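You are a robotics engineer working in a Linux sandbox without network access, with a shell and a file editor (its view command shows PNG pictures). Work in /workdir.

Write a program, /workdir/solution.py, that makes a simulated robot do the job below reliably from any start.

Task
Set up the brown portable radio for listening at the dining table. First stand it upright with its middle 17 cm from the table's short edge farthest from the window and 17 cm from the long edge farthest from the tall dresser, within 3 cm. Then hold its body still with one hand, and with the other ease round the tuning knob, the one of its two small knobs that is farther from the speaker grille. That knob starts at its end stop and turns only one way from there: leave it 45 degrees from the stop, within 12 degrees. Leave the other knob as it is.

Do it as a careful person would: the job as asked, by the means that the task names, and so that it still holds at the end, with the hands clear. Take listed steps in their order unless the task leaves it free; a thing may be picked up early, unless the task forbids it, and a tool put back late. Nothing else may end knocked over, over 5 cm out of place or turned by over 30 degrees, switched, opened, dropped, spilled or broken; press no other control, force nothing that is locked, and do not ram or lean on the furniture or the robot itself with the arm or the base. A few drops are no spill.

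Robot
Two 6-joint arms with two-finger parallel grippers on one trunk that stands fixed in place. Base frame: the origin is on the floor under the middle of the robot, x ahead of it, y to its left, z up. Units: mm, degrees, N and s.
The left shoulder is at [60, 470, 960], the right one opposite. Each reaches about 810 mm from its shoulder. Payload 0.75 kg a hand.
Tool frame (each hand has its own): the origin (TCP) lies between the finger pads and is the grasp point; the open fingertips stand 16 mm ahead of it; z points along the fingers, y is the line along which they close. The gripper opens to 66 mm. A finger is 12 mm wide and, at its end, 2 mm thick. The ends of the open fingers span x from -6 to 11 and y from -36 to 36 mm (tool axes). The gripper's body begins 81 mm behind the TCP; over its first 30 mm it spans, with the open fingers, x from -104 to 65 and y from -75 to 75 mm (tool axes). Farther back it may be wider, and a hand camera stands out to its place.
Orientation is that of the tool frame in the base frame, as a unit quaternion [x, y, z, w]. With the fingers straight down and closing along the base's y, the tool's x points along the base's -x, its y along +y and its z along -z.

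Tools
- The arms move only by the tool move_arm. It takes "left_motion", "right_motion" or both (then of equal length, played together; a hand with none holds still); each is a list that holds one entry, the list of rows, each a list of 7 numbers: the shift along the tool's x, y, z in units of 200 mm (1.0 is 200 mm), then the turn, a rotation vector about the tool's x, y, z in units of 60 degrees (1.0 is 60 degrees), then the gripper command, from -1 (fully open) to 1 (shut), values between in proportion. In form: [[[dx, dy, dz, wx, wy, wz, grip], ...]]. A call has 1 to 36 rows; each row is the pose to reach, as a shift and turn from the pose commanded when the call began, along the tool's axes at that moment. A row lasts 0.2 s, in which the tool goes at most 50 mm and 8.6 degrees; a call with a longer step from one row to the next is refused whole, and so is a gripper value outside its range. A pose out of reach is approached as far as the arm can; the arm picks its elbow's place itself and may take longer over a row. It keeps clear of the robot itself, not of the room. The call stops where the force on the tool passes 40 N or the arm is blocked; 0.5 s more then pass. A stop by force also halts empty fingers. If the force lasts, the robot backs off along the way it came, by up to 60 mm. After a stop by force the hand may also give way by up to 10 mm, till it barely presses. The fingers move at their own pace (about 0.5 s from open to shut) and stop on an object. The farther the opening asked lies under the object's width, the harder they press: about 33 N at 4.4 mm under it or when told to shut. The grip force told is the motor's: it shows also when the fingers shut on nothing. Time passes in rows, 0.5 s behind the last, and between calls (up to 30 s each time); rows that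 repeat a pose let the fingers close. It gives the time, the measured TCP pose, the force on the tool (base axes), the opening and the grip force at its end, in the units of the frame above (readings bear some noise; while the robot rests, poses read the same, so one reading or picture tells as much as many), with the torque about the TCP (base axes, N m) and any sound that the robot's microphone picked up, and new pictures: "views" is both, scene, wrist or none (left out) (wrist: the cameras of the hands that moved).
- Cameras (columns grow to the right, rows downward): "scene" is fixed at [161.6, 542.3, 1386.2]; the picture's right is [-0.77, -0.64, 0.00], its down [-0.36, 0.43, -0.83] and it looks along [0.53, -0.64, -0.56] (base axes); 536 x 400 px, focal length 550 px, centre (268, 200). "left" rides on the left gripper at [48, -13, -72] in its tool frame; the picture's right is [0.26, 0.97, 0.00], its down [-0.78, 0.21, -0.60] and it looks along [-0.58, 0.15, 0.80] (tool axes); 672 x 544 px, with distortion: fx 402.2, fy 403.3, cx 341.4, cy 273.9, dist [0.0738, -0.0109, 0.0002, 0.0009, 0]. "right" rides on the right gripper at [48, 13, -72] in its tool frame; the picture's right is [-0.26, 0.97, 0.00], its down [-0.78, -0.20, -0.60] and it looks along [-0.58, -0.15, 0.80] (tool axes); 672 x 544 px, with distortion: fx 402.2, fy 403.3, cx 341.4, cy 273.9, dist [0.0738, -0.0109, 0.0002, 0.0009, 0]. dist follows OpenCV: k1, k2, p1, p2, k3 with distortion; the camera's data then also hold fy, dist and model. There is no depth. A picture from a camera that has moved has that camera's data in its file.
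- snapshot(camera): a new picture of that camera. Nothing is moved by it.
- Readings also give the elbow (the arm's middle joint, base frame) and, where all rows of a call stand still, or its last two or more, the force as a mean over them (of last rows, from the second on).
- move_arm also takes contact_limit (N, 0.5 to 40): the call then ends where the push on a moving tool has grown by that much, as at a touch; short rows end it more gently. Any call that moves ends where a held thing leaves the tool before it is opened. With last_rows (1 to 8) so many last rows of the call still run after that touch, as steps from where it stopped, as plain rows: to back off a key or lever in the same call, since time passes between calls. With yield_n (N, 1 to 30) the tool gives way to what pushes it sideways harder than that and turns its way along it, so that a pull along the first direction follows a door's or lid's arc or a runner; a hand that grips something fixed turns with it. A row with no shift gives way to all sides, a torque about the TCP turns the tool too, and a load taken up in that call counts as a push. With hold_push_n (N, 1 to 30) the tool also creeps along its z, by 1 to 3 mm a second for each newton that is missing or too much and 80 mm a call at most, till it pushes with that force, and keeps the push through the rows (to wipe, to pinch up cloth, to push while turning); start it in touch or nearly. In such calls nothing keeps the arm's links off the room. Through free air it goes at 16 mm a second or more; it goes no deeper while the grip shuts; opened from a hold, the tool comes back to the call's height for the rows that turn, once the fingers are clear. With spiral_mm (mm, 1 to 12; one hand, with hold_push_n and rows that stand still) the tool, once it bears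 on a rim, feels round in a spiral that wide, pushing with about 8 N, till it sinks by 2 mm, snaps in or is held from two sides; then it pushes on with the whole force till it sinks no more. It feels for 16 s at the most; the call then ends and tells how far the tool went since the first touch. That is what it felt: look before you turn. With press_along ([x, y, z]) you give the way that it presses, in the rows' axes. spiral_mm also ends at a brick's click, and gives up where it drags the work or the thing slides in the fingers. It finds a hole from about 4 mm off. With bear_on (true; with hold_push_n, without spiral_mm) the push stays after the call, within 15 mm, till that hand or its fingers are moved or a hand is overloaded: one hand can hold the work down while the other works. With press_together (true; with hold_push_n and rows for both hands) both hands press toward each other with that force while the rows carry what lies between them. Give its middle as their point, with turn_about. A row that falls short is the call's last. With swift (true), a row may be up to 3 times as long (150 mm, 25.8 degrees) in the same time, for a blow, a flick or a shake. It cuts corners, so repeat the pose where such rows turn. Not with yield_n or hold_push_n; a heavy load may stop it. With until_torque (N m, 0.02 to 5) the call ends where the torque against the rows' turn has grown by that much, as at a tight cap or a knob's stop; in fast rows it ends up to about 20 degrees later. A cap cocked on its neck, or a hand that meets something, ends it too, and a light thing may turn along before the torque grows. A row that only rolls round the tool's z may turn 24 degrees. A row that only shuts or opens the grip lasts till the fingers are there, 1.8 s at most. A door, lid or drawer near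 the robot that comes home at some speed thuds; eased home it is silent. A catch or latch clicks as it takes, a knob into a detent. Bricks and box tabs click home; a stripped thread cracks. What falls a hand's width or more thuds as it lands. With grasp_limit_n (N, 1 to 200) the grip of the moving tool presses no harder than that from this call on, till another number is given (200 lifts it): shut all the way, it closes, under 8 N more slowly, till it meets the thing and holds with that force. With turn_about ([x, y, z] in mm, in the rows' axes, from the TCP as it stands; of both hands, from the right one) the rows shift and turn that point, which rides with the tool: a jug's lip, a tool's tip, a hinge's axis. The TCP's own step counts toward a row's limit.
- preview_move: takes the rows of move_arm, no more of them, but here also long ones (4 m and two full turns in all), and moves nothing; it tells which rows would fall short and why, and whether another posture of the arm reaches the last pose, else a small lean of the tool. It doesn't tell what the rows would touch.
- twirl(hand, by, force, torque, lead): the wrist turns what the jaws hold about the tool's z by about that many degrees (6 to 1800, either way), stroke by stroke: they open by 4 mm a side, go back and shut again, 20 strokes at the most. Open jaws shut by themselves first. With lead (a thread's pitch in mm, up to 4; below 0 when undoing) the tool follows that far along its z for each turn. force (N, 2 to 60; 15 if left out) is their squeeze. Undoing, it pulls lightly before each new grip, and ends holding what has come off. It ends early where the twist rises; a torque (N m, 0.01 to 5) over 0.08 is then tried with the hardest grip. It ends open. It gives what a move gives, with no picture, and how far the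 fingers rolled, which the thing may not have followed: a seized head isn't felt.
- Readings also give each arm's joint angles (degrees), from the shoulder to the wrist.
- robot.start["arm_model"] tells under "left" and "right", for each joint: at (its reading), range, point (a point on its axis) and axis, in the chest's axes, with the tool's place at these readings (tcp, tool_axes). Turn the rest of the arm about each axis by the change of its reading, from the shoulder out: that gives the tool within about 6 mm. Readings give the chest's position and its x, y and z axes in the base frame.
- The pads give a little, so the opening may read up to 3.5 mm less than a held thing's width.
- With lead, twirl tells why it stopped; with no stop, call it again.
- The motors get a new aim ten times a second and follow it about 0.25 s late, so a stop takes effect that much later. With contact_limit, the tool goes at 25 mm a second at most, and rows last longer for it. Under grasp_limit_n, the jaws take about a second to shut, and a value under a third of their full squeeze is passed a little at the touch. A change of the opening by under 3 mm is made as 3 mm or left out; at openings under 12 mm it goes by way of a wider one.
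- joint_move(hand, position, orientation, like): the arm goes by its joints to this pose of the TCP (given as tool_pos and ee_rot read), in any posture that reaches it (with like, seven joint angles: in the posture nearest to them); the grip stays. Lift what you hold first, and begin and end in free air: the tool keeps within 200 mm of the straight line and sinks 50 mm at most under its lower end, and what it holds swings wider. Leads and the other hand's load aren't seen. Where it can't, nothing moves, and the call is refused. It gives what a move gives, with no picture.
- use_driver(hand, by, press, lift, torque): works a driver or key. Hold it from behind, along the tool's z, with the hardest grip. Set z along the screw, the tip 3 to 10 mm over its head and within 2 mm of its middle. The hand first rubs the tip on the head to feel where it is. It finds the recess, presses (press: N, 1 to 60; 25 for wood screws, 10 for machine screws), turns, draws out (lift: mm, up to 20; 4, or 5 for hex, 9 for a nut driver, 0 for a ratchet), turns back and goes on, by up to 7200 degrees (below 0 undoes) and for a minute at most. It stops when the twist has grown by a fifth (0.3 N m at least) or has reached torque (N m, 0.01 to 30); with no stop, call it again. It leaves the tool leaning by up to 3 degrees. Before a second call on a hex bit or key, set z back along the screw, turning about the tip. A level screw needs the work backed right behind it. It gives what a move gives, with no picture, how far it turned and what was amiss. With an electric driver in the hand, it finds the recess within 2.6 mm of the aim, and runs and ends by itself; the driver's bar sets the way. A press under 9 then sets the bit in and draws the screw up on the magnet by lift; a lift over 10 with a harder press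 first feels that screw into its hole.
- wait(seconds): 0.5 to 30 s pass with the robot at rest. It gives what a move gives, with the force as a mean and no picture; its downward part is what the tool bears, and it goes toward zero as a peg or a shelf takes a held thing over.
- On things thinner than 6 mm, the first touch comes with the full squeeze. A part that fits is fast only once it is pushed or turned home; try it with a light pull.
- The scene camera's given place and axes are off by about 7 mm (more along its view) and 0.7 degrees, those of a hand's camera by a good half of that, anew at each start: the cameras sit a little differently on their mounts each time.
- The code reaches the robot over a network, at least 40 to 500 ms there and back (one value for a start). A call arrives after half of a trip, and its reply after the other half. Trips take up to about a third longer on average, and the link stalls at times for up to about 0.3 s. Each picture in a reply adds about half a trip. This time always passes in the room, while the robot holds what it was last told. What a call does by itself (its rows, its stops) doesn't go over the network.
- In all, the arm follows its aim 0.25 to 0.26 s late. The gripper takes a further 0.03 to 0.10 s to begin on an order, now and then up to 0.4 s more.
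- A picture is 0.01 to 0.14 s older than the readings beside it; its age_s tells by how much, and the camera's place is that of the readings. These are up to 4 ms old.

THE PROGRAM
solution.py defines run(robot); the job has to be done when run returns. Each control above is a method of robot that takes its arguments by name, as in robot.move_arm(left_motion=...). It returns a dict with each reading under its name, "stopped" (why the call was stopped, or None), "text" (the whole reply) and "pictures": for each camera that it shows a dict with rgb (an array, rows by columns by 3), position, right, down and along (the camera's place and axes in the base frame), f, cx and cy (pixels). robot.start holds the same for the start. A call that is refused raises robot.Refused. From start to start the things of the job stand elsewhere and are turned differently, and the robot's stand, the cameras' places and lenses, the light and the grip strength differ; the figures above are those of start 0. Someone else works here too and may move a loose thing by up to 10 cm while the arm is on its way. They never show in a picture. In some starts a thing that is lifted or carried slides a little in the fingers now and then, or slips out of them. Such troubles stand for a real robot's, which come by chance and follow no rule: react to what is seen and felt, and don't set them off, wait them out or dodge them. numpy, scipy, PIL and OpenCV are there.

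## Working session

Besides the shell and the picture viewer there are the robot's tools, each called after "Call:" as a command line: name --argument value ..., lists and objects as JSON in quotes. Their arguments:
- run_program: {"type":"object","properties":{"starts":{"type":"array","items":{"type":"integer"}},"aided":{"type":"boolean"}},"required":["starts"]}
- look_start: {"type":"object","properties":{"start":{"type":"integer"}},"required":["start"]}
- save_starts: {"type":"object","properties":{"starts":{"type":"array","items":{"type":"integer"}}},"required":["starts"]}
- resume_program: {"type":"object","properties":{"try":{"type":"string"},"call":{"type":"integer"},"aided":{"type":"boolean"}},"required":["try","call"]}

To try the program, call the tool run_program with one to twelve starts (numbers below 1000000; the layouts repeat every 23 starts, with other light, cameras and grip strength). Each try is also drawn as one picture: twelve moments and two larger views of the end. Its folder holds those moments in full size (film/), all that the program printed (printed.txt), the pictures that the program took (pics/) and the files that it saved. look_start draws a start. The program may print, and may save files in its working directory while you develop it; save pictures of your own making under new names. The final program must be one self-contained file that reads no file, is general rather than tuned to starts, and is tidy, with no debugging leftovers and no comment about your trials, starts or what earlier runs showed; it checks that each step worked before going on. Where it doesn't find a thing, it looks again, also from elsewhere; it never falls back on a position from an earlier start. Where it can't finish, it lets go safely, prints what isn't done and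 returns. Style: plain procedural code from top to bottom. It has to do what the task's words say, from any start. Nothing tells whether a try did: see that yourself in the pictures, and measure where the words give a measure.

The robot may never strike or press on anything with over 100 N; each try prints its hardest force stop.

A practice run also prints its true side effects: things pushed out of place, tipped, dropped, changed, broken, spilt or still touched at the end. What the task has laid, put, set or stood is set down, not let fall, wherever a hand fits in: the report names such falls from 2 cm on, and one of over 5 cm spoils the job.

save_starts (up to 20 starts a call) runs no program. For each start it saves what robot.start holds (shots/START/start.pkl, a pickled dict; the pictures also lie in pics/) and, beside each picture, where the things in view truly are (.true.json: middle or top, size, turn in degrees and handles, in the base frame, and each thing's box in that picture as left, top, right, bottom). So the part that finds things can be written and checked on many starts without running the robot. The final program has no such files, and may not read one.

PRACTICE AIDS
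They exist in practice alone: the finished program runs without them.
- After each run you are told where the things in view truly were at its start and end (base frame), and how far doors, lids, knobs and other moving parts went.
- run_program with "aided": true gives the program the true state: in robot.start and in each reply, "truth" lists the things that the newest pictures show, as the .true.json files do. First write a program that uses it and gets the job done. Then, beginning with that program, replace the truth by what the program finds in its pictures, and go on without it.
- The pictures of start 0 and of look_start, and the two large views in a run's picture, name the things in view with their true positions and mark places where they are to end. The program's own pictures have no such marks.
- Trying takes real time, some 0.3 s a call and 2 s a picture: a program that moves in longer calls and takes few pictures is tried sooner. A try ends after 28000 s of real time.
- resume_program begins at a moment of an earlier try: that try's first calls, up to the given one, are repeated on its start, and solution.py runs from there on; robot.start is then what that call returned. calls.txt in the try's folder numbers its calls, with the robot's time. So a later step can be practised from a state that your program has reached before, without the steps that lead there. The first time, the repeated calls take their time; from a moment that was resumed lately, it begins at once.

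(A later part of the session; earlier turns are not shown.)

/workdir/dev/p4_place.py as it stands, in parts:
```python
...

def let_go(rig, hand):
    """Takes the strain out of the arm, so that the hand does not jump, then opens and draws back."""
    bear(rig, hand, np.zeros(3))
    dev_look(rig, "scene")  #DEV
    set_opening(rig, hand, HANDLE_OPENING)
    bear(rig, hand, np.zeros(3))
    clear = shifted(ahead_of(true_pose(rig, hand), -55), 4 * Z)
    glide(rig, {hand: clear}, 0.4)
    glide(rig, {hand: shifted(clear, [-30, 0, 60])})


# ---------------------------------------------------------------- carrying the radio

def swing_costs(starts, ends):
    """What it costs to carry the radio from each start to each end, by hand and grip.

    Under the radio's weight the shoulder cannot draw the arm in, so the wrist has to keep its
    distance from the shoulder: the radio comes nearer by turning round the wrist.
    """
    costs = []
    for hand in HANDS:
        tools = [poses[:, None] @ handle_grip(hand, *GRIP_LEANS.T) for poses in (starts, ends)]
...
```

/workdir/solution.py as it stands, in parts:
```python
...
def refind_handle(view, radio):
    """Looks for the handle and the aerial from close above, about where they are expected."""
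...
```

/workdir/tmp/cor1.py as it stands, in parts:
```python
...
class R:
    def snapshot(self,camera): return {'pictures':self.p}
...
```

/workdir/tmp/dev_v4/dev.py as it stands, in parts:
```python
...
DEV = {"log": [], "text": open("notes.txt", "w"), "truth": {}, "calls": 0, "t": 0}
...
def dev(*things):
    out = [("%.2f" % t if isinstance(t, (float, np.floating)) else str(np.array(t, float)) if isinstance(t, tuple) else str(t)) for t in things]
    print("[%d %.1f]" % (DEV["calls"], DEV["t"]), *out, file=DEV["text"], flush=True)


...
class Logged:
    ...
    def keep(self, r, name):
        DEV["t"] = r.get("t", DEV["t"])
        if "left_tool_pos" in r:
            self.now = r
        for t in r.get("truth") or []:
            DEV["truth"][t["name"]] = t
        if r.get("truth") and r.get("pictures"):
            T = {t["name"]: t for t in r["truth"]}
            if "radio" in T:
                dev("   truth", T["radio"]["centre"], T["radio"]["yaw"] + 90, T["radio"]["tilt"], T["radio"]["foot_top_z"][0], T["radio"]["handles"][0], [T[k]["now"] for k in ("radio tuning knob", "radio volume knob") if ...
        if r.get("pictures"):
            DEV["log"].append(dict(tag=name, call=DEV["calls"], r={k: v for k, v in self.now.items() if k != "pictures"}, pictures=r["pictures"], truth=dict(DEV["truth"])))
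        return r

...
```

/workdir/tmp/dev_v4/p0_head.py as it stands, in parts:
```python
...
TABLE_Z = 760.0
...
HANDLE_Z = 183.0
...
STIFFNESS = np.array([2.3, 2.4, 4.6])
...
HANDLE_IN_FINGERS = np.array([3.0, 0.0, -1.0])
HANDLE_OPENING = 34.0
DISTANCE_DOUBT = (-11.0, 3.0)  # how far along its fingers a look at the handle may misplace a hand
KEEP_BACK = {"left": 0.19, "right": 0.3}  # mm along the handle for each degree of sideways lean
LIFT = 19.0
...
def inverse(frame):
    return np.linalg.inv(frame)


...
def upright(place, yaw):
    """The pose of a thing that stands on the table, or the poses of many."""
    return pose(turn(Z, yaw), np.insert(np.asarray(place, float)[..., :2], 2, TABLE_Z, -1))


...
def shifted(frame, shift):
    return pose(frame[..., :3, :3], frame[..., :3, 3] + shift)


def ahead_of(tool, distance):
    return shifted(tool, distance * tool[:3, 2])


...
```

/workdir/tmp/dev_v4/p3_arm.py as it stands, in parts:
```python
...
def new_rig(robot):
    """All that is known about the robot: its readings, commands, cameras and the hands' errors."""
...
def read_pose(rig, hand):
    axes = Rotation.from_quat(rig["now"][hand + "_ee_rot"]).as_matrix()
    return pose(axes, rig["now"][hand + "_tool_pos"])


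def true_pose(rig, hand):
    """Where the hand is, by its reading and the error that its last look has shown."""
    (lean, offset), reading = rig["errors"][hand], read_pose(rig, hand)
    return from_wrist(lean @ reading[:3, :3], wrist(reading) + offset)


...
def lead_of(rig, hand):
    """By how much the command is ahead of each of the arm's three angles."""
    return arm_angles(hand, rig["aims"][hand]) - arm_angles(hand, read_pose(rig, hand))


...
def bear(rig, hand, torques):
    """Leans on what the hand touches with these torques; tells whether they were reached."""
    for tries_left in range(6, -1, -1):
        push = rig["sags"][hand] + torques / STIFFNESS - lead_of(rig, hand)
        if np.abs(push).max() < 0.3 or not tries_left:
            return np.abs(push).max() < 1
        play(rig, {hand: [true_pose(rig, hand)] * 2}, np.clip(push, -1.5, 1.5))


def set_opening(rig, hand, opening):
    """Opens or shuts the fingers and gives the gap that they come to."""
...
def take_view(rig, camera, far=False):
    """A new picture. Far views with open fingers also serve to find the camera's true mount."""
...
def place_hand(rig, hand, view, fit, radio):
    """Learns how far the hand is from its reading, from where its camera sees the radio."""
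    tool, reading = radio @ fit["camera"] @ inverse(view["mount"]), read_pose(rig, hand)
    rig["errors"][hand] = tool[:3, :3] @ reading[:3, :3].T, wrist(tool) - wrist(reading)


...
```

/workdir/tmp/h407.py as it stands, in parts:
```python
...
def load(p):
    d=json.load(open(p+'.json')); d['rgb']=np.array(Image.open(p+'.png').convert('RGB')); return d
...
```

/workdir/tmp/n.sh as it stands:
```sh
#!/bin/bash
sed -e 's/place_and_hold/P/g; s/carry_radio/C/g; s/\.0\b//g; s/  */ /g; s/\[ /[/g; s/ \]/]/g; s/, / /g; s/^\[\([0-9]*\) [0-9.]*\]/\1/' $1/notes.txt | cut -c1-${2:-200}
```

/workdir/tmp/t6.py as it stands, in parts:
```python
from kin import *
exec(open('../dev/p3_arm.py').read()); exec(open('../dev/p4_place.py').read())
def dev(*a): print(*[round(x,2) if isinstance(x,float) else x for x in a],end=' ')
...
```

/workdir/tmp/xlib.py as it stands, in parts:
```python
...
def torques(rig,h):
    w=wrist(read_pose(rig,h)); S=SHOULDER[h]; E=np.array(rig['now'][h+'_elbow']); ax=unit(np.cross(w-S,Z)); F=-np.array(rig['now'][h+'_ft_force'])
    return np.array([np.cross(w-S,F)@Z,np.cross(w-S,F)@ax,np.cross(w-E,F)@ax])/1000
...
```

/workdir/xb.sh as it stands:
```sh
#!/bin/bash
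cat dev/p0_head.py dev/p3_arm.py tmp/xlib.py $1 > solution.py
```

```bash
cd /workdir && python3 - <<'E'
p='dev/p4_place.py'; s=open(p).read()
old=s[s.index('def let_go'):s.index('# ---------------------------------------------------------------- carrying')]
new='''def let_go(rig, hand):
    """Takes the strain out of the arm, so that the hand does not jump, then opens and draws back.

    If the handle hangs on a slanted finger and pries it open, the hand goes down again first.
    """
    if rig["opening"][hand] < HANDLE_OPENING:
        bear(rig, hand, np.zeros(3))
        set_opening(rig, hand, HANDLE_OPENING)
    drawn_back = 0
    for _ in range(9):
        tool = true_pose(rig, hand)
        if rig["now"][hand + "_finger_gap"] > rig["opening"][hand] + PRIED_OPEN:
            tool[2, 3], drawn_back = TABLE_Z + HANDLE_Z - 5, 0
            glide(rig, {hand: ahead_of(tool, -5)}, 0.2)
        elif drawn_back < 55:
            glide(rig, {hand: ahead_of(tool, -28)}, 0.3)
            drawn_back += 28
    glide(rig, {hand: shifted(true_pose(rig, hand), [-30, 0, 60])})


'''
s=s.replace(old,new); open(p,'w').write(s)
p='dev/p3_arm.py'; s=open(p).read()
s=s.replace('push = rig["sags"][hand] + torques / STIFFNESS - lead_of(rig, hand)\n','push = (rig["sags"][hand] + torques / STIFFNESS - lead_of(rig, hand)) * [0, 1, 1]\n')
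s=s.replace('"""Leans on what the hand touches with these torques; tells whether they were reached."""','"""Leans on what the hand touches by shoulder and elbow; tells if they reach these torques."""')
open(p,'w').write(s)
p='dev/p0_head.py'; s=open(p).read()
s=s.replace('HANDLE_OPENING = 34.0\n','HANDLE_OPENING = 34.0\nPRIED_OPEN = 0.7  # a gap that much wider than asked shows a load on a finger\n')
open(p,'w').write(s)
E
cat > tmp/stub2.py <<'E'

def run(robot):
    robot = Logged(robot)
    rig, hand = new_rig(robot), "left"
    view = take_view(rig, hand)
    rig["mounts"][hand]["mount"] = shifted(view["mount"], MOUNT)
    robot.snapshot(camera="scene")
    t = DEV["truth"]["radio"]
    radio = upright(t["centre"], t["yaw"] + 90)
    rig["errors"][hand] = np.eye(3), np.array(t["handles"][0]) - read_pose(rig, hand)[:3, 3] + DEEP * read_pose(rig, hand)[:3, 2]
    view = take_view(rig, hand)
    fit = refind_handle(view, radio)
    place_hand(rig, hand, view, fit, radio)
    dev("hand", (inverse(radio) @ true_pose(rig, hand))[:3, 3], fit["share"])
    rig["opening"][hand] = HANDLE_OPENING
    inner = globals()["glide"]
    def glide(*a, **k):
        r = inner(*a, **k)
        dev("gap", rig["now"]["left_finger_gap"], rig["now"]["left_finger_force"])
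        robot.snapshot(camera="scene"); robot.snapshot(camera="left")
        return r
    globals()["glide"] = glide
    let_go(rig, hand)
E
./build.sh; (cat tmp/stub2.py; echo "MOUNT, DEEP = [1,-1.6,-6], 12") >> solution.py; grep "mount left" runs/040_start414/notes.txt; python3 - <<'E'
import pickle,glob,numpy as np
G=[]
for f in glob.glob('/workdir/runs/044*/log.pkl'):
    g=[(e['r'][h+'_finger_gap'],e['r'][h+'_finger_force']) for e in pickle.load(open(f,'rb')) for h in ('left','right') if 30<e['r'][h+'_finger_gap']<37.5]
    print(f[-12:-8],np.min(g,0),np.max(g,0))
E
```

```text
1319 solution.py
[1 0.0] mount left 1 0.79 [-2.1 -0.1 -9.5]
[6 7.4] mount left 2 0.97 [-4.8 -1.9 -2.3]
t407 [34.  0.] [34.   0.1]
t406 [33.9  0. ] [33.9  0.2]
t420 [34.  0.] [34.   0.1]
t429 [33.9  0. ] [33.9  0.2]
t402 [34.  0.] [34.   0.1]
t424 [33.9  0. ] [33.9  0.1]
t421 [33.9  0. ] [33.9  0.1]
t419 [34.  0.] [34.   0.2]
t414 [33.8  0. ] [33.8  0.1]
t422 [34.  0.] [34.   0.1]
t416 [34.  0.] [34.   0.1]
t423 [34.  0.] [34.   0.1]
```

Call:
resume_program --try "046_start448" --call 65 --aided true

```text
start 448: the program ran to its end; ended at 111 s after 12 calls; force stops 0; side effects: none; picture: runs/052_start448/film.png
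truly, at the start (base frame, mm): radio middle [581.0, -3.0, 856.0], turned -90.0 degrees; dining table top [1096.0, 247.0, 760.0], turned -135.0 degrees; radio tuning knob middle [529.0, -102.0, 816.0], turned to 0.0 degrees (shut 0.0, open 270.0); radio volume knob middle [529.0, -55.0, 816.0], turned to 0.0 degrees (shut 0.0, open 270.0)
truly, at the end (base frame, mm): radio middle [483.0, 46.0, 856.0], turned -55.0 degrees; dining table top [1096.0, 247.0, 760.0], turned -135.0 degrees; radio tuning knob middle [498.0, -64.0, 816.0], turned to 0.0 degrees (shut 0.0, open 270.0); radio volume knob middle [471.0, -26.0, 816.0], turned to 0.0 degrees (shut 0.0, open 270.0)
truly, parts that move: radio tuning knob turns from 0 (shut) to 270 (open) degrees: 0 at the start, 0 to 0 on the way, 0 at the end; radio volume knob turns from 0 (shut) to 270 (open) degrees: 0 at the start, 0 to 0 on the way, 0 at the end
```

```bash
cd /workdir && bash tmp/n.sh $(ls -d runs/* | tail -1) 250 | uniq -f1
```

```text
1 truth [483 46 856] 35.00 0 760.00 [483 46 944] [0 0]
3 hand [31. 0. 169.5] 0.31
4 l n=5 [488. 54. 939.] err [1.6 1.1 -4.4] 0.4 tau [-0.6 5. -2.] F10 lead [-0.7 1.8 -0.2] sag [-0.4 -0.2 0.2] gap 34 q [60 48 54 -62 80 14] 
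4 gap 34.20 0.10
5 truth [483 46 856] 35.00 0 760.00 [483 46 944] [0 0]
7 l n=5 [465. 44. 953.] err [-0.4 -0.2 1.2] 0.2 tau [-0.7 4.8 -2.5] F9 lead [-0.6 1.8 -0.3] sag [-0.3 -0.2 0.3] gap 34 q [63 47 53 -62 83 14] 
7 gap 34.20 0.10
8 truth [483 46 856] 35.00 0 760.00 [483 46 944] [0 0]
10 l n=4 [434. 45. 1014.] err [-1.3 1. 0.5] 0.3 tau [-0.5 3.9 -2.] F7 lead [-0.6 1.2 -1.] sag [-0.3 -0.4 -0.5] gap 34 q [66 41 53 -61 89 10] 
10 gap 34.20 0.00
11 truth [483 46 856] 35.00 0 760.00 [483 46 944] [0 0]
```

```bash
cd /workdir && python3 - <<'E'
p='dev/p4_place.py'; s=open(p).read()
s=s.replace('rig["now"][hand + "_finger_gap"] > rig["opening"][hand] + PRIED_OPEN','rig["now"][hand + "_finger_force"] > PRYING_FORCE'); open(p,'w').write(s)
p='dev/p0_head.py'; s=open(p).read()
s=s.replace('PRIED_OPEN = 0.7  # a gap that much wider than asked shows a load on a finger','PRYING_FORCE = 0.6  # N: open fingers that show more have something bearing on them'); open(p,'w').write(s)
import pickle
for e in pickle.load(open('runs/047_start448/log.pkl','rb')):
    if 9<=e['call']<=32: print(e['call'],e['r']['left_tool_pos'],e['r']['left_ee_rot'],e['truth']['radio']['handles'][0])
E
cat runs/048_start448/pics/*left.json | tail -c 600; ./build.sh; (cat tmp/stub2.py; echo "MOUNT, DEEP = [-4.8,-1.9,-2.3], 0") >> solution.py
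```

```text
9 [436.4, 89.6, 1022.6] [0.779, 0.579, 0.201, 0.134] [581.0, -3.0, 944.0]
11 [563.0, 27.9, 982.9] [0.665, 0.578, 0.251, 0.401] [581.0, -3.0, 944.0]
13 [569.3, 28.0, 961.1] [0.664, 0.577, 0.252, 0.403] [581.0, -3.0, 944.0]
17 [600.0, 10.5, 937.7] [0.666, 0.578, 0.25, 0.399] [581.0, -3.0, 944.0]
24 [588.2, 13.0, 958.1] [0.627, 0.622, 0.277, 0.378] [570.0, 1.0, 965.0]
26 [565.3, 15.3, 962.7] [0.584, 0.658, 0.308, 0.362] [547.0, 2.0, 968.0]
28 [543.4, 22.9, 964.1] [0.537, 0.694, 0.333, 0.346] [526.0, 9.0, 968.0]
30 [520.9, 37.1, 962.4] [0.497, 0.723, 0.364, 0.314] [505.0, 24.0, 965.0]
32 [496.5, 50.3, 965.0] [0.445, 0.75, 0.393, 0.29] [481.0, 37.0, 966.0]
{"position": [415.4, 64.6, 987.1], "right": [0.2911, 0.5202, 0.8029], "down": [-0.047, -0.8305, 0.5551], "along": [0.9555, -0.1993, -0.2173], "f": 402.2, "cx": 341.4, "cy": 273.9, "fy": 403.3, "dist": [0.0738, -0.0109, 0.0002, 0.0009, 0], "model": "radial", "age_s": 0.017}1319 solution.py
```

Call:
resume_program --try "040_start414" --call 38 --aided true

```text
start 414: the program ran to its end; ended at 79 s after 18 calls; force stops 0; side effects: none; picture: runs/053_start414/film.png
truly, at the start (base frame, mm): radio middle [600.0, 59.0, 856.0], turned -90.0 degrees; dining table top [1096.0, 318.0, 760.0], turned -135.0 degrees; radio tuning knob middle [548.0, -40.0, 816.0], turned to 0.0 degrees (shut 0.0, open 270.0); radio volume knob middle [548.0, 7.0, 816.0], turned to 0.0 degrees (shut 0.0, open 270.0)
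truly, at the end (base frame, mm): radio middle [460.0, 100.0, 856.0], turned -41.0 degrees; radio tuning knob middle [501.0, -3.0, 816.0], turned to 0.0 degrees (shut 0.0, open 270.0); radio volume knob middle [466.0, 27.0, 816.0], turned to 0.0 degrees (shut 0.0, open 270.0)
truly, parts that move: radio tuning knob turns from 0 (shut) to 270 (open) degrees: 0 at the start, 0 to 0 on the way, 0 at the end; radio volume knob turns from 0 (shut) to 270 (open) degrees: 0 at the start, 0 to 0 on the way, 0 at the end
```

Call:
resume_program --try "040_start414" --call 39 --aided true

```text
start 414: the program ran to its end; ended at 94 s after 33 calls; force stops 0; side effects: radio is still touched; picture: runs/054_start414/film.png
truly, at the start (base frame, mm): radio middle [600.0, 59.0, 856.0], turned -90.0 degrees; dining table top [1096.0, 318.0, 760.0], turned -135.0 degrees; radio tuning knob middle [548.0, -40.0, 816.0], turned to 0.0 degrees (shut 0.0, open 270.0); radio volume knob middle [548.0, 7.0, 816.0], turned to 0.0 degrees (shut 0.0, open 270.0)
truly, at the end (base frame, mm): radio middle [376.0, 62.0, 884.0], turned -41.0 degrees; radio tuning knob middle [417.0, -41.0, 843.0], turned to 0.0 degrees (shut 0.0, open 270.0); radio volume knob middle [382.0, -10.0, 843.0], turned to 0.0 degrees (shut 0.0, open 270.0)
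truly, parts that move: radio tuning knob turns from 0 (shut) to 270 (open) degrees: 0 at the start, 0 to 0 on the way, 0 at the end; radio volume knob turns from 0 (shut) to 270 (open) degrees: 0 at the start, 0 to 0 on the way, 0 at the end
```

```bash
cd /workdir && for d in $(ls -d runs/* | tail -2); do bash tmp/n.sh $d 250 | uniq -f1; echo; done
```

```text
1 truth [480 103 856] 48.00 0 760.00 [480 103 944] [0 0]
3 hand [2.5 -0. 186.] 0.60
4 l n=5 [467. 93. 962.] err [4.2 -0.3 -0.8] 1.4 tau [-0.9 9.1 -6.] F21 lead [-0.8 2.4 1.8] sag [-0.4 -1.4 3.1] gap 36 q [59 42 60 -54 83 17] 
4 gap 35.60 4.90
5 truth [463 93 864] 49.00 1 766.00 [462 93 952] [0 0]
6 truth [464 93 864] 49.00 1 765.00 [462 93 952] [0 0]
7 l n=6 [463. 97. 939.] err [0.2 5.8 -2.2] 1.9 tau [-0.3 -3. 2.8] F11 lead [-0.8 -2.3 2.2] sag [-0.7 -1. 1.6] gap 34 q [60 43 63 -55 82 20] 
7 gap 33.80 0.10
8 truth [460 100 856] 49.00 0 760.00 [460 100 944] [0 0]
10 l n=5 [446. 83. 956.] err [1.7 -2.5 0.3] 0.8 tau [0.1 4.7 -2.9] F10 lead [-0.8 0.8 1.4] sag [-0.9 -1.1 2.1] gap 34 q [62 42 61 -55 85 19] 
10 gap 34.20 0.00
11 truth [460 100 856] 49.00 0 760.00 [460 100 944] [0 0]
13 l n=5 [425. 69. 973.] err [-1.2 -2.5 0.7] 0.1 tau [-0.8 4.3 -2.8] F10 lead [-0.8 1.1 2.3] sag [-0.4 -0.7 2.9] gap 34 q [65 42 58 -54 89 18] 
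13 gap 34.20 0.00
14 truth [460 100 856] 49.00 0 760.00 [460 100 944] [0 0]
16 l n=4 [395. 68. 1033.] err [-0.5 -0.7 -0.5] 0.3 tau [-0.6 4.3 -2.9] F10 lead [-0.8 1.4 2.8] sag [-0.5 -0.4 3.4] gap 34 q [68 38 55 -54 96 14] 
16 gap 34.20 0.00
17 truth [460 100 856] 49.00 0 760.00 [460 100 944] [0 0]

1 truth [444 81 881] 49.00 1 782.00 [442 80 969] [0 0]
2 truth [443 79 881] 49.00 1 782.00 [442 80 969] [0 0]
3 truth [443 79 881] 49.00 1 783.00 [442 80 969] [0 0]
3 hand [8.8 2.9 190.9] 0.67
4 l n=3 [443. 90. 926.] err [0.1 4.2 -14.9] 2.4 tau [0.3 -0.1 1.2] F10 lead [-0.2 -3.7 0.5] sag [-0.3 -3.7 0.2] gap 35 q [62 44 59 -54 87 17] 
4 gap 34.60 1.30
5 truth [438 86 856] 49.00 0 760.00 [438 86 944] [0 0]
7 l n=4 [437. 85. 932.] err [-2.9 -2.7 -9.1] 0.4 tau [-0.9 7.2 -6.] F24 lead [-0. -1.4 -0.7] sag [0.3 -4.4 0.6] gap 36 q [63 43 58 -54 88 16] 
7 gap 35.60 4.70
8 truth [434 82 861] 49.00 1 763.00 [431 81 949] [0 0]
9 truth [433 81 861] 49.00 1 763.00 [432 81 949] [0 0]
10 l n=3 [433. 82. 938.] err [-0.7 -0.7 -2.7] 0.2 tau [-0.5 7.5 -5.8] F23 lead [0.1 -1.2 -0.9] sag [0.3 -4.3 0.3] gap 36 q [64 43 57 -54 89 15] 
10 gap 35.60 3.70
11 truth [430 79 868] 49.00 2 770.00 [428 78 956] [0 0]
12 truth [430 78 868] 49.00 1 770.00 [428 78 956] [0 0]
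13 l n=2 [431. 80. 942.] err [1.3 0.9 0.9] 0.2 tau [-0.4 7.8 -5.9] F23 lead [-0.1 -1.1 -0.7] sag [0.1 -4.4 0.6] gap 36 q [64 43 56 -54 90 15] 
13 gap 35.60 4.30
14 truth [428 77 871] 48.00 2 773.00 [425 76 959] [0 0]
15 truth [427 77 871] 48.00 1 773.00 [425 77 959] [0 0]
16 l n=2 [429. 78. 927.] err [0.8 0.2 -13.6] 1.6 tau [0.1 0.2 -2.3] F19 lead [-0.2 -3.7 -0.4] sag [-0.3 -3.8 0.1] gap 35 q [64 45 56 -53 91 15] 
16 gap 35.30 2.70
17 truth [424 77 857] 49.00 2 760.00 [423 75 945] [0 0]
18 truth [424 77 857] 49.00 2 760.00 [423 76 945] [0 0]
19 l n=4 [423. 74. 935.] err [-2.7 -1.5 -5.6] 0.5 tau [-0.6 6.6 -5.9] F26 lead [-0. -1.6 -0.7] sag [0.2 -4.3 0.6] gap 36 q [65 45 54 -53 92 13] 
19 gap 35.60 4.70
20 truth [418 73 865] 49.00 1 768.00 [417 71 953] [0 0]
22 l n=2 [420. 71. 943.] err [0.6 -1.1 2.] 0.3 tau [-0.5 5.7 -5.4] F26 lead [-0.1 -1.4 0.] sag [0.1 -3.8 1.2] gap 36 q [65 45 52 -53 93 13] 
22 gap 35.60 4.50
23 truth [415 69 872] 49.00 1 775.00 [414 68 960] [0 0]
25 l n=2 [418. 70. 928.] err [1.2 1.2 -12.8] 1.6 tau [-0.1 1.3 -2.1] F14 lead [-0.2 -3.3 -0.2] sag [-0.2 -3.9 0.3] gap 35 q [66 47 52 -53 94 13] 
25 gap 35.30 3.00
26 truth [413 70 858] 49.00 2 759.00 [412 67 946] [0 0]
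28 l n=4 [413. 66. 936.] err [-1.3 -0.8 -4.9] 0.3 tau [-0.6 6. -5.2] F24 lead [-0.2 -1.9 -0.6] sag [0.1 -4.4 0.6] gap 36 q [66 47 51 -53 95 12] 
28 gap 35.60 4.30
29 truth [408 66 866] 49.00 1 768.00 [407 64 954] [0 0]
30 truth [408 65 866] 49.00 1 769.00 [407 64 954] [0 0]
31 l n=4 [382. 62. 954.] err [-1.4 -4.3 -42.2] 4.8 tau [-0.5 17.4 -6.7] F36 lead [0.1 2.8 -0.7] sag [0.3 -4.5 0.8] gap 36 q [69 47 48 -54 102 8] 
31 gap 35.60 4.40
32 truth [376 62 884] 49.00 1 787.00 [375 61 972] [0 0]
```

```bash
cd /workdir && ls && cat build.sh && wc -l dev/*.py && diff -r dev tmp/dev_v4; cat tmp/stub2.py
```

```text
__pycache__
build.sh
dev
dev_v1
dev_v2
dev_v3
notes.txt
pics
runs
shots
solution.py
start0
tmp
xb.sh
#!/bin/bash
# build.sh [final]
cd /workdir
if [ "$1" = final ]; then
  for f in dev/p?_*.py; do cat $f; echo; done | grep -v '#DEV' | sed -e 's/"robot"\].Refused as why:/"robot"].Refused:/' | python3 -c "import re, sys; print(re.sub(r'\\n{4,}', '\\n' * 3, sys.stdin.read()).rstrip())" > solution.py
else
  for f in dev/p?_*.py dev/dev.py; do cat $f; echo; done > solution.py
fi
python3 -m py_compile solution.py && wc -l solution.py
   89 dev/dev.py
   19 dev/e1.py
   39 dev/e2.py
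   51 dev/lib0.py
  139 dev/p0_head.py
  287 dev/p1_see.py
   98 dev/p2_table.py
  268 dev/p3_arm.py
  246 dev/p4_place.py
  148 dev/p5_knob.py
   36 dev/p6_run.py
   18 dev/x1.py
 1438 total
diff -r dev/p0_head.py tmp/dev_v4/p0_head.py
52d51
< PRYING_FORCE = 0.6  # N: open fingers that show more have something bearing on them
diff -r dev/p3_arm.py tmp/dev_v4/p3_arm.py
173c173
<     """Leans on what the hand touches by shoulder and elbow; tells if they reach these torques."""
---
>     """Leans on what the hand touches with these torques; tells whether they were reached."""
175c175
<         push = (rig["sags"][hand] + torques / STIFFNESS - lead_of(rig, hand)) * [0, 1, 1]
---
>         push = rig["sags"][hand] + torques / STIFFNESS - lead_of(rig, hand)
diff -r dev/p4_place.py tmp/dev_v4/p4_place.py
143c143
<             pass  #DEV
---
>             dev_top(rig, hand, radio, "grip", take_view(rig, hand))  #DEV
150,166c150,157
<     """Takes the strain out of the arm, so that the hand does not jump, then opens and draws back.
< 
<     If the handle hangs on a slanted finger and pries it open, the hand goes down again first.
<     """
<     if rig["opening"][hand] < HANDLE_OPENING:
<         bear(rig, hand, np.zeros(3))
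<         set_opening(rig, hand, HANDLE_OPENING)
<     drawn_back = 0
<     for _ in range(9):
<         tool = true_pose(rig, hand)
<         if rig["now"][hand + "_finger_force"] > PRYING_FORCE:
<             tool[2, 3], drawn_back = TABLE_Z + HANDLE_Z - 5, 0
<             glide(rig, {hand: ahead_of(tool, -5)}, 0.2)
<         elif drawn_back < 55:
<             glide(rig, {hand: ahead_of(tool, -28)}, 0.3)
<             drawn_back += 28
<     glide(rig, {hand: shifted(true_pose(rig, hand), [-30, 0, 60])})
---
>     """Takes the strain out of the arm, so that the hand does not jump, then opens and draws back."""
>     bear(rig, hand, np.zeros(3))
>     dev_look(rig, "scene")  #DEV
>     set_opening(rig, hand, HANDLE_OPENING)
>     bear(rig, hand, np.zeros(3))
>     clear = shifted(ahead_of(true_pose(rig, hand), -55), 4 * Z)
>     glide(rig, {hand: clear}, 0.4)
>     glide(rig, {hand: shifted(clear, [-30, 0, 60])})

def run(robot):
    robot = Logged(robot)
    rig, hand = new_rig(robot), "left"
    view = take_view(rig, hand)
    rig["mounts"][hand]["mount"] = shifted(view["mount"], MOUNT)
    robot.snapshot(camera="scene")
    t = DEV["truth"]["radio"]
    radio = upright(t["centre"], t["yaw"] + 90)
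    rig["errors"][hand] = np.eye(3), np.array(t["handles"][0]) - read_pose(rig, hand)[:3, 3] + DEEP * read_pose(rig, hand)[:3, 2]
    view = take_view(rig, hand)
    fit = refind_handle(view, radio)
    place_hand(rig, hand, view, fit, radio)
    dev("hand", (inverse(radio) @ true_pose(rig, hand))[:3, 3], fit["share"])
    rig["opening"][hand] = HANDLE_OPENING
    inner = globals()["glide"]
    def glide(*a, **k):
        r = inner(*a, **k)
        dev("gap", rig["now"]["left_finger_gap"], rig["now"]["left_finger_force"])
        robot.snapshot(camera="scene"); robot.snapshot(camera="left")
        return r
    globals()["glide"] = glide
    let_go(rig, hand)
```

```bash
cd /workdir && cp tmp/final_v4.py solution.py && cat dev/p0_head.py dev/p3_arm.py
```

```text
"""Stand the radio near the table's corner, hold it, and turn its tuning knob by 45 degrees.

Lengths are in mm and angles in degrees. A pose is a 4 x 4 matrix. The radio's frame has its
origin on the table under its middle, x toward its back, y toward the grille's end and z up.
"""
import cv2
import numpy as np
from scipy.optimize import least_squares
from scipy.spatial.transform import Rotation

# The job.
FROM_EDGES = 170.0
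KNOB_TURN = 45.0

# The room: the robot stands at the table's corner that is farthest from window and dresser.
TABLE_Z = 760.0
TABLE_RIM = 22.0  # how much of the top's side shows as wood from beyond the edge

# The radio.
BODY_LOW, BODY_HIGH = np.array([-43.5, -130.0, 8.5]), np.array([43.5, 130.0, 155.7])
BODY_ROUNDING = 21.0
FRONT_X = -43.8
GRILLE = (-44.8, -18.3, 112.9, 27.2, 137.1)  # x, then from and to in y and in z
DISPLAY = (-43.2, -108.5, -41.9, 98.8, 131.0)
TUNING_KNOB, VOLUME_KNOB = np.array([-57.3, -98.7, 56.0]), np.array([-57.3, -51.7, 56.0])  # faces
KNOB_RADIUS, KNOB_FOOT_RADIUS = 13.1, 12.8
HANDLE_Z = 183.0
HANDLE = (0.0, HANDLE_Z, 68.0, 5.0)  # a bar along y: x, z, half its straight length, and radius
AERIAL = (34.8, 155.5, 100.0, 2.9)

# The robot.
HANDS = ("left", "right")
SIDE = {"left": 1, "right": -1}
SHOULDER = {hand: np.array([60.0, 470.0 * side, 960.0]) for hand, side in SIDE.items()}
UPPER_ARM, FOREARM, HAND_LENGTH = 306.0, 300.0, 200.0
# The arm's swing, the shoulder's rise and the elbow's bend: N m a degree, and N m each way.
STIFFNESS = np.array([2.3, 2.4, 4.6])
FRICTION = np.array([[0.3, 3.9, 1.5], [-0.3, -2.0, -1.8]])
HOLDING_TORQUE = 7.0  # N m: the shoulder neither sinks under the radio nor trips the force stop
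WIDE_OPEN = 66.0
# A finger's outline in tool axes, y counted outward from its pad: back, tip and inner edge.
FINGER = np.array([[14.2, 14.3, -14.0], [8.7, 1.8, 14.0], [8.7, 0.0, 14.0], [-1.1, 0.0, 14.0],
                   [-19.1, 5.1, -34.0]])

# How the work is done.
# The left hand's x, y and z, and how far it is turned inward and raised; the right one mirrors it.
LOOKOUTS = ((160, 220, 1150, 53, 16), (190, 140, 1170, 25, 20), (210, 300, 1170, 65, 10))
FINAL_YAWS = np.arange(0, 56, 2.5)  # the front toward the right arm, which turns the knob
GRIP_LEANS = np.array([(front, side) for front in range(0, 61, 5) for side in range(-10, 36, 5)])
HANDLE_IN_FINGERS = np.array([3.0, 0.0, -1.0])
HANDLE_OPENING = 34.0
PRYING_FORCE = 0.6  # N: open fingers that show more have something bearing on them
DISTANCE_DOUBT = (-11.0, 3.0)  # how far along its fingers a look at the handle may misplace a hand
KEEP_BACK = {"left": 0.19, "right": 0.3}  # mm along the handle for each degree of sideways lean
LIFT = 19.0
PRESSING_TORQUES = np.array([0.0, -7.0, 3.0])  # about 8 N down, beyond the friction
HOLD_ASIDE, HOLD_Z = 40.0, 172.0  # the holding hand's place, with its fingertips on the body's top
KNOB_IN_FINGERS = np.array([4.0, 0.0, 9.0])
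PINCH_ON_KNOB = np.array([2.5, -0.7, 0.0])  # behind its face, and a little away from the other knob
KNOB_OPENING = 39.0
KNOB_TORQUE = 0.6  # N m: more than this is taken for the stop

X, Y, Z = np.eye(3)
FINGERS_DOWN = np.diag([-1.0, 1.0, -1.0])
NO_ERROR = np.eye(3), np.zeros(3)


class GiveUp(Exception):
    """The job cannot be carried on."""


# ---------------------------------------------------------------- geometry

def unit(v):
    return v / np.linalg.norm(v, axis=-1, keepdims=True)


def turn(axis, degrees):
    vectors = np.multiply.outer(degrees, axis)
    matrices = Rotation.from_rotvec(vectors.reshape(-1, 3), degrees=True).as_matrix()
    return matrices.reshape(vectors.shape + (3,))


def pose(axes, place):
    place = np.asarray(place, float)
    result = np.zeros(np.broadcast_shapes(np.shape(axes)[:-2], place.shape[:-1]) + (4, 4))
    result[..., :3, :3], result[..., :3, 3], result[..., 3, 3] = axes, place, 1.0
    return result


def inverse(frame):
    return np.linalg.inv(frame)


def carry_points(frame, points):
    return points @ np.swapaxes(frame[..., :3, :3], -1, -2) + frame[..., None, :3, 3]


def rotation_vector(axes):
    return Rotation.from_matrix(axes).as_rotvec(degrees=True)


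def bearing(v):
    return np.degrees(np.arctan2(v[1], v[0]))


def upright(place, yaw):
    """The pose of a thing that stands on the table, or the poses of many."""
    return pose(turn(Z, yaw), np.insert(np.asarray(place, float)[..., :2], 2, TABLE_Z, -1))


def grid(*ranges):
    return np.stack(np.meshgrid(*ranges, indexing="ij"), -1).reshape(-1, len(ranges))


def segment(start, end, count, margin=0.08):
    """Points along a straight line, and its direction at each."""
    start, end = np.array(start, float), np.array(end, float)
    points = start + np.linspace(margin, 1 - margin, count)[:, None] * (end - start)
    return points, np.tile(unit(end - start), (count, 1))


def shifted(frame, shift):
    return pose(frame[..., :3, :3], frame[..., :3, 3] + shift)


def ahead_of(tool, distance):
    return shifted(tool, distance * tool[:3, 2])


def between(start, end, share):
    swing = rotation_vector(end[:3, :3] @ start[:3, :3].T)
    return pose(turn(swing, share) @ start[:3, :3], start[:3, 3] + share * (end[:3, 3] - start[:3, 3]))


def apart(one, other):
    """The distance and the angle between two poses."""
    step = inverse(one) @ other
    return np.linalg.norm(step[:3, 3]), np.linalg.norm(rotation_vector(step[:3, :3]))

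# ---------------------------------------------------------------- the arms

def wrist(tool):
    return tool[..., :3, 3] - HAND_LENGTH * tool[..., :3, 2]


def from_wrist(axes, place):
    return pose(axes, place + HAND_LENGTH * axes[:, 2])


def arm_angles(hand, tool):
    """The arm's bearing, the upper arm's rise and the elbow's bend for a pose of the tool."""
    x, y, z = np.moveaxis(wrist(tool) - SHOULDER[hand], -1, 0)
    cosine = (x * x + y * y + z * z - UPPER_ARM ** 2 - FOREARM ** 2) / (2 * UPPER_ARM * FOREARM)
    bend = np.arccos(np.clip(cosine, -1, 1))
    rise = np.arctan2(z, np.hypot(x, y)) + np.arctan2(np.sin(bend), UPPER_ARM / FOREARM + np.cos(bend))
    return np.degrees(np.stack([np.arctan2(y, x), rise, bend], -1))


def forearm(hand, angles):
    """The pose of the forearm's end, with x along the forearm."""
    upper = turn(Z, angles[..., 0]) @ turn(Y, -angles[..., 1])
    axes = upper @ turn(Y, angles[..., 2])
    return pose(axes, SHOULDER[hand] + UPPER_ARM * upper[..., 0] + FOREARM * axes[..., 0])


def wrist_angles(hand, tool):
    """How far the hand is bent down from the forearm, and how far that bend is rolled aside."""
    pointing = (inverse(forearm(hand, arm_angles(hand, tool))) @ tool)[..., :3, 2]
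    return np.degrees([np.arccos(pointing[..., 0]), np.arctan2(pointing[..., 1], -pointing[..., 2])])


def strain(hand, tools):
    """How awkward poses are: the arm near full stretch, the hand in line with the forearm, or
    the forearm rolled far round."""
    elbow, (bend, roll) = arm_angles(hand, tools)[..., 2], wrist_angles(hand, tools)
    return ((np.maximum(58 - elbow, 0) ** 2 + np.maximum(27 - bend, 0) ** 2) / 4
            + np.maximum(np.abs(roll) - 50, 0))


# ---------------------------------------------------------------- moving the arms

def new_rig(robot):
    """All that is known about the robot: its readings, commands, cameras and the hands' errors."""
    rig = {"robot": robot, "now": robot.start, "aims": {}, "sags": {}, "mounts": {}, "watchers": {},
           "opening": dict.fromkeys(HANDS, WIDE_OPEN), "errors": dict.fromkeys(HANDS, NO_ERROR)}
    for hand in HANDS:
        note_aim(rig, hand, read_pose(rig, hand), free=True)
    return rig


def read_pose(rig, hand):
    axes = Rotation.from_quat(rig["now"][hand + "_ee_rot"]).as_matrix()
    return pose(axes, rig["now"][hand + "_tool_pos"])


def true_pose(rig, hand):
    """Where the hand is, by its reading and the error that its last look has shown."""
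    (lean, offset), reading = rig["errors"][hand], read_pose(rig, hand)
    return from_wrist(lean @ reading[:3, :3], wrist(reading) + offset)


def reading_for(rig, hand, tool):
    lean, offset = rig["errors"][hand]
    return from_wrist(lean.T @ tool[:3, :3], wrist(tool) - offset)


def lead_of(rig, hand):
    """By how much the command is ahead of each of the arm's three angles."""
    return arm_angles(hand, rig["aims"][hand]) - arm_angles(hand, read_pose(rig, hand))


def arm_torques(rig, hand):
    """With how many N m the motors drive each of the arm's three angles, friction included."""
    place, force = wrist(read_pose(rig, hand)), np.array(rig["now"][hand + "_ft_force"])
    across = unit(np.cross(place - SHOULDER[hand], Z))
    levers = place - [SHOULDER[hand], SHOULDER[hand], rig["now"][hand + "_elbow"]]
    return (np.cross(force, levers) * [Z, across, -across]).sum(1) / 1000


def cut_short(rig):
    """Whether the last move ended early: by a stop, or where an arm could reach no farther."""
    return bool(rig["now"]["stopped"]) or "out of reach" in rig["now"]["text"]


def note_aim(rig, hand, aim, free):
    """Keeps the hand's command. A free hand also shows the sag: the leads that give no torque."""
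    rig["aims"][hand] = read_pose(rig, hand) if cut_short(rig) else aim
    if free or cut_short(rig):
        rig["sags"][hand] = lead_of(rig, hand) - arm_torques(rig, hand) / STIFFNESS


def moving_leads(rig, hand, tool):
    """The leads that overcome each joint's friction near that pose, upward and downward."""
    stretch = np.linalg.norm((wrist(tool) - SHOULDER[hand])[:2])
    upward, downward = rig["sags"][hand] + FRICTION * [1, 0.3 + stretch / 750, 1] / STIFFNESS
    return np.array([np.maximum(upward, lead_of(rig, hand)), np.minimum(downward, lead_of(rig, hand))])


def send(rig, aims, moving_freely=False, **options):
    """Commands each hand through its list of poses; tells whether the move was cut short."""
    for hand, path in aims.items():
        steps = inverse(rig["aims"][hand]) @ np.array(path)
        grip = np.full(len(steps), 1 - 2 * rig["opening"][hand] / WIDE_OPEN)
        rows = np.c_[steps[:, :3, 3] / 200, rotation_vector(steps[:, :3, :3]) / 60, grip]
        options[hand + "_motion"] = [rows.round(6).tolist()]
    rig["now"] = rig["robot"].move_arm(**options)
    for hand, path in aims.items():
        note_aim(rig, hand, path[-1], moving_freely and rig["opening"][hand] >= HANDLE_OPENING)
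    return cut_short(rig)


def play(rig, paths, push=None, **options):
    """Runs the hands through true poses; tells whether the move was cut short.

    Friction holds a joint until its command leads it far enough, so each joint is led the way
    that it has to go. Where a hand bears on something, push changes its leads instead.
    """
    aims = {}
    for hand, path in paths.items():
        tools = np.array([read_pose(rig, hand)] * 3 + [reading_for(rig, hand, tool) for tool in path])
        angles, leads, way = arm_angles(hand, tools), [lead_of(rig, hand)], np.zeros(3)
        for row in range(1, len(tools)):
            if push is None:
                ahead = angles[min(row + 4, len(tools) - 1)] - angles[row - 1]
                way = np.where(np.abs(ahead) > 0.15, np.sign(ahead), way)
                change = np.select([way > 0, way < 0], moving_leads(rig, hand, tools[row]) - leads[-1])
            else:
                change = np.divide(push, len(tools) - 1)
            leads.append(leads[-1] + np.clip(change, -1.1, 1.1))
        forearms, on_forearm = forearm(hand, angles + leads), inverse(forearm(hand, angles)) @ tools
        twist = inverse(forearms[0]) @ rig["aims"][hand] @ inverse(on_forearm[0])
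        aims[hand] = (forearms @ twist @ on_forearm)[1:]
    return send(rig, aims, push is None, **options)


def glide(rig, goals, pace=1.0, push=None):
    """Moves the hands straight to their goals, starting and ending softly; tells if cut short."""
    starts = {hand: true_pose(rig, hand) for hand in goals}
    rows = max(np.max(np.divide(apart(starts[hand], goals[hand]), (21, 4))) for hand in goals)
    shares = np.linspace(0, 1, max(int(np.ceil(rows / pace)), 2) + 1)[1:]
    shares -= np.sin(2 * np.pi * shares) / (4 * np.pi)
    for part in np.array_split(shares, len(shares) // 34 + 1):
        paths = {hand: [between(starts[hand], goals[hand], share) for share in part] for hand in goals}
        if play(rig, paths, push):
            return True
    return False


def reach(rig, goals, pace=1.0, within=10.0, tries=4):
    """Glides to the goals and corrects what is missing; tells whether the hands got there."""
    for _ in range(tries):
        if glide(rig, goals, pace):
            return False
        if all(apart(true_pose(rig, hand), goal)[0] < within for hand, goal in goals.items()):
            return True
    return all(apart(true_pose(rig, hand), goal)[0] < within + 4 for hand, goal in goals.items())


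def hoist(rig, hand, target, torque=HOLDING_TORQUE):
    """Moves a loaded hand like a crane: the shoulder only holds, and the elbow sets the height."""
    angles, wanted = arm_angles(hand, read_pose(rig, hand)), reading_for(rig, hand, target)
    height = wrist(wanted)[2] - SHOULDER[hand][2] - UPPER_ARM * np.sin(np.radians(angles[1]))
    angles[0] = arm_angles(hand, wanted)[0]
    angles[2] = angles[1] - np.degrees(np.arcsin(np.clip(height / FOREARM, -1, 1)))
    push = np.clip(0.8 * (torque - arm_torques(rig, hand)[1]) / STIFFNESS[1], -2, 2)
    target = shifted(target, forearm(hand, angles)[:3, 3] - wrist(wanted))
    return glide(rig, {hand: target}, 0.3, [0, push, 0])


def bear(rig, hand, torques):
    """Leans on what the hand touches by shoulder and elbow; tells if they reach these torques."""
    for tries_left in range(6, -1, -1):
        push = (rig["sags"][hand] + torques / STIFFNESS - lead_of(rig, hand)) * [0, 1, 1]
        if np.abs(push).max() < 0.3 or not tries_left:
            return np.abs(push).max() < 1
        play(rig, {hand: [true_pose(rig, hand)] * 2}, np.clip(push, -1.5, 1.5))


def set_opening(rig, hand, opening):
    """Opens or shuts the fingers and gives the gap that they come to."""
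    rig["opening"][hand] = opening
    standing_still = [0.0] * 6 + [1 - 2 * opening / WIDE_OPEN]
    rig["now"] = rig["robot"].move_arm(**{hand + "_motion": [[standing_still] * 2]})
    if rig["now"]["stopped"]:
        note_aim(rig, hand, read_pose(rig, hand), free=False)
    dev_move(rig, {hand: [true_pose(rig, hand)]})  #DEV
    return rig["now"][hand + "_finger_gap"]


def swing_to(rig, hand, tool, bend):
    """Goes by the joints, with the wrist bent down about that far; tells whether it got there."""
    reading = reading_for(rig, hand, tool)
    swing, rise, elbow = arm_angles(hand, reading)
    like = np.array([-SIDE[hand] * swing, 90 - rise, 0, elbow, 0, bend, 0]).tolist()
    dev("like", np.array(like))  #DEV
    orientation = Rotation.from_matrix(reading[:3, :3]).as_quat()
    try:
        rig["now"] = rig["robot"].joint_move(hand=hand, position=reading[:3, 3].tolist(),
                                             orientation=orientation.tolist(), like=like)
    except rig["robot"].Refused as why:
        dev("refused", why)  #DEV
        return False
    note_aim(rig, hand, reading, free=True)
    dev_move(rig, {hand: [tool]})  #DEV
    return not cut_short(rig)


# ---------------------------------------------------------------- looking

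def take_view(rig, camera, far=False):
    """A new picture. Far views with open fingers also serve to find the camera's true mount."""
    view = make_view(rig["robot"].snapshot(camera=camera)["pictures"][camera])
    if camera in HANDS:
        tool, gap = read_pose(rig, camera), rig["now"][camera + "_finger_gap"]
        view["mount"] = learn_mount(rig, camera, view, inverse(tool) @ view["camera"],
                                    far and gap > WIDE_OPEN - 1)
        view["camera"] = true_pose(rig, camera) @ view["mount"]
        hide_fingers(view, view["mount"], gap)
    return view


def learn_mount(rig, hand, view, nominal, usable):
    known = rig["mounts"].setdefault(hand, {"mount": nominal, "quality": 0.0, "cues": []})
    if usable and (len(known["cues"]) < 2 or known["quality"] < 0.93):
        known["cues"].append(view["cues"])
        mount, quality = fit_mount(view, np.mean(known["cues"], 0), nominal)
        if quality > known["quality"] - 0.05:
            known.update(mount=mount, quality=quality)
        dev("mount", hand, len(known["cues"]), quality, mount[:3, 3] - nominal[:3, 3])  #DEV
    return known["mount"]


def place_hand(rig, hand, view, fit, radio):
    """Learns how far the hand is from its reading, from where its camera sees the radio."""
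    tool, reading = radio @ fit["camera"] @ inverse(view["mount"]), read_pose(rig, hand)
    rig["errors"][hand] = tool[:3, :3] @ reading[:3, :3].T, wrist(tool) - wrist(reading)


def sight_radio(rig, hand, radio, far=False):
    """Sets the hand right by the radio. Gives its view and fit, or None if the radio has gone."""
    view = take_view(rig, hand, far)
    fit = refind_radio(view, radio)
    jump = apart(true_pose(rig, hand), radio @ fit["camera"] @ inverse(view["mount"]))
    dev_fit("sight", hand, view, fit, radio, jump)  #DEV
    if not fit["sure"] or jump[0] > 70 or jump[1] > 13:
        return None
    place_hand(rig, hand, view, fit, radio)
    return view, fit


def sight_handle(rig, hand, radio):
    """Sets the hand right by a look at the handle from close above.

    That shows well how far to one side the fingers are, but only roughly how far off.
    """
    view, tool = take_view(rig, hand), true_pose(rig, hand)
    fit = refind_handle(view, radio)
    _, aside, ahead = (inverse(tool) @ radio @ fit["camera"] @ inverse(view["mount"]))[:3, 3]
    dev_top(rig, hand, radio, "above", view, fit["edges"], fit["share"], aside, ahead)  #DEV
    if fit["sure"]:
        likely_way = tool[:3, 1] * [1, 1, 0.4]  # the hand's height is known best
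        shift = aside * likely_way / (likely_way @ tool[:3, 1])
        ahead -= shift @ tool[:3, 2]
        shift += (ahead - np.clip(ahead, *DISTANCE_DOUBT)) * tool[:3, 2]
        dev("shift", shift, tool[:3, :3].T @ shift)  #DEV
        rig["errors"][hand] = rig["errors"][hand][0], rig["errors"][hand][1] + shift
```

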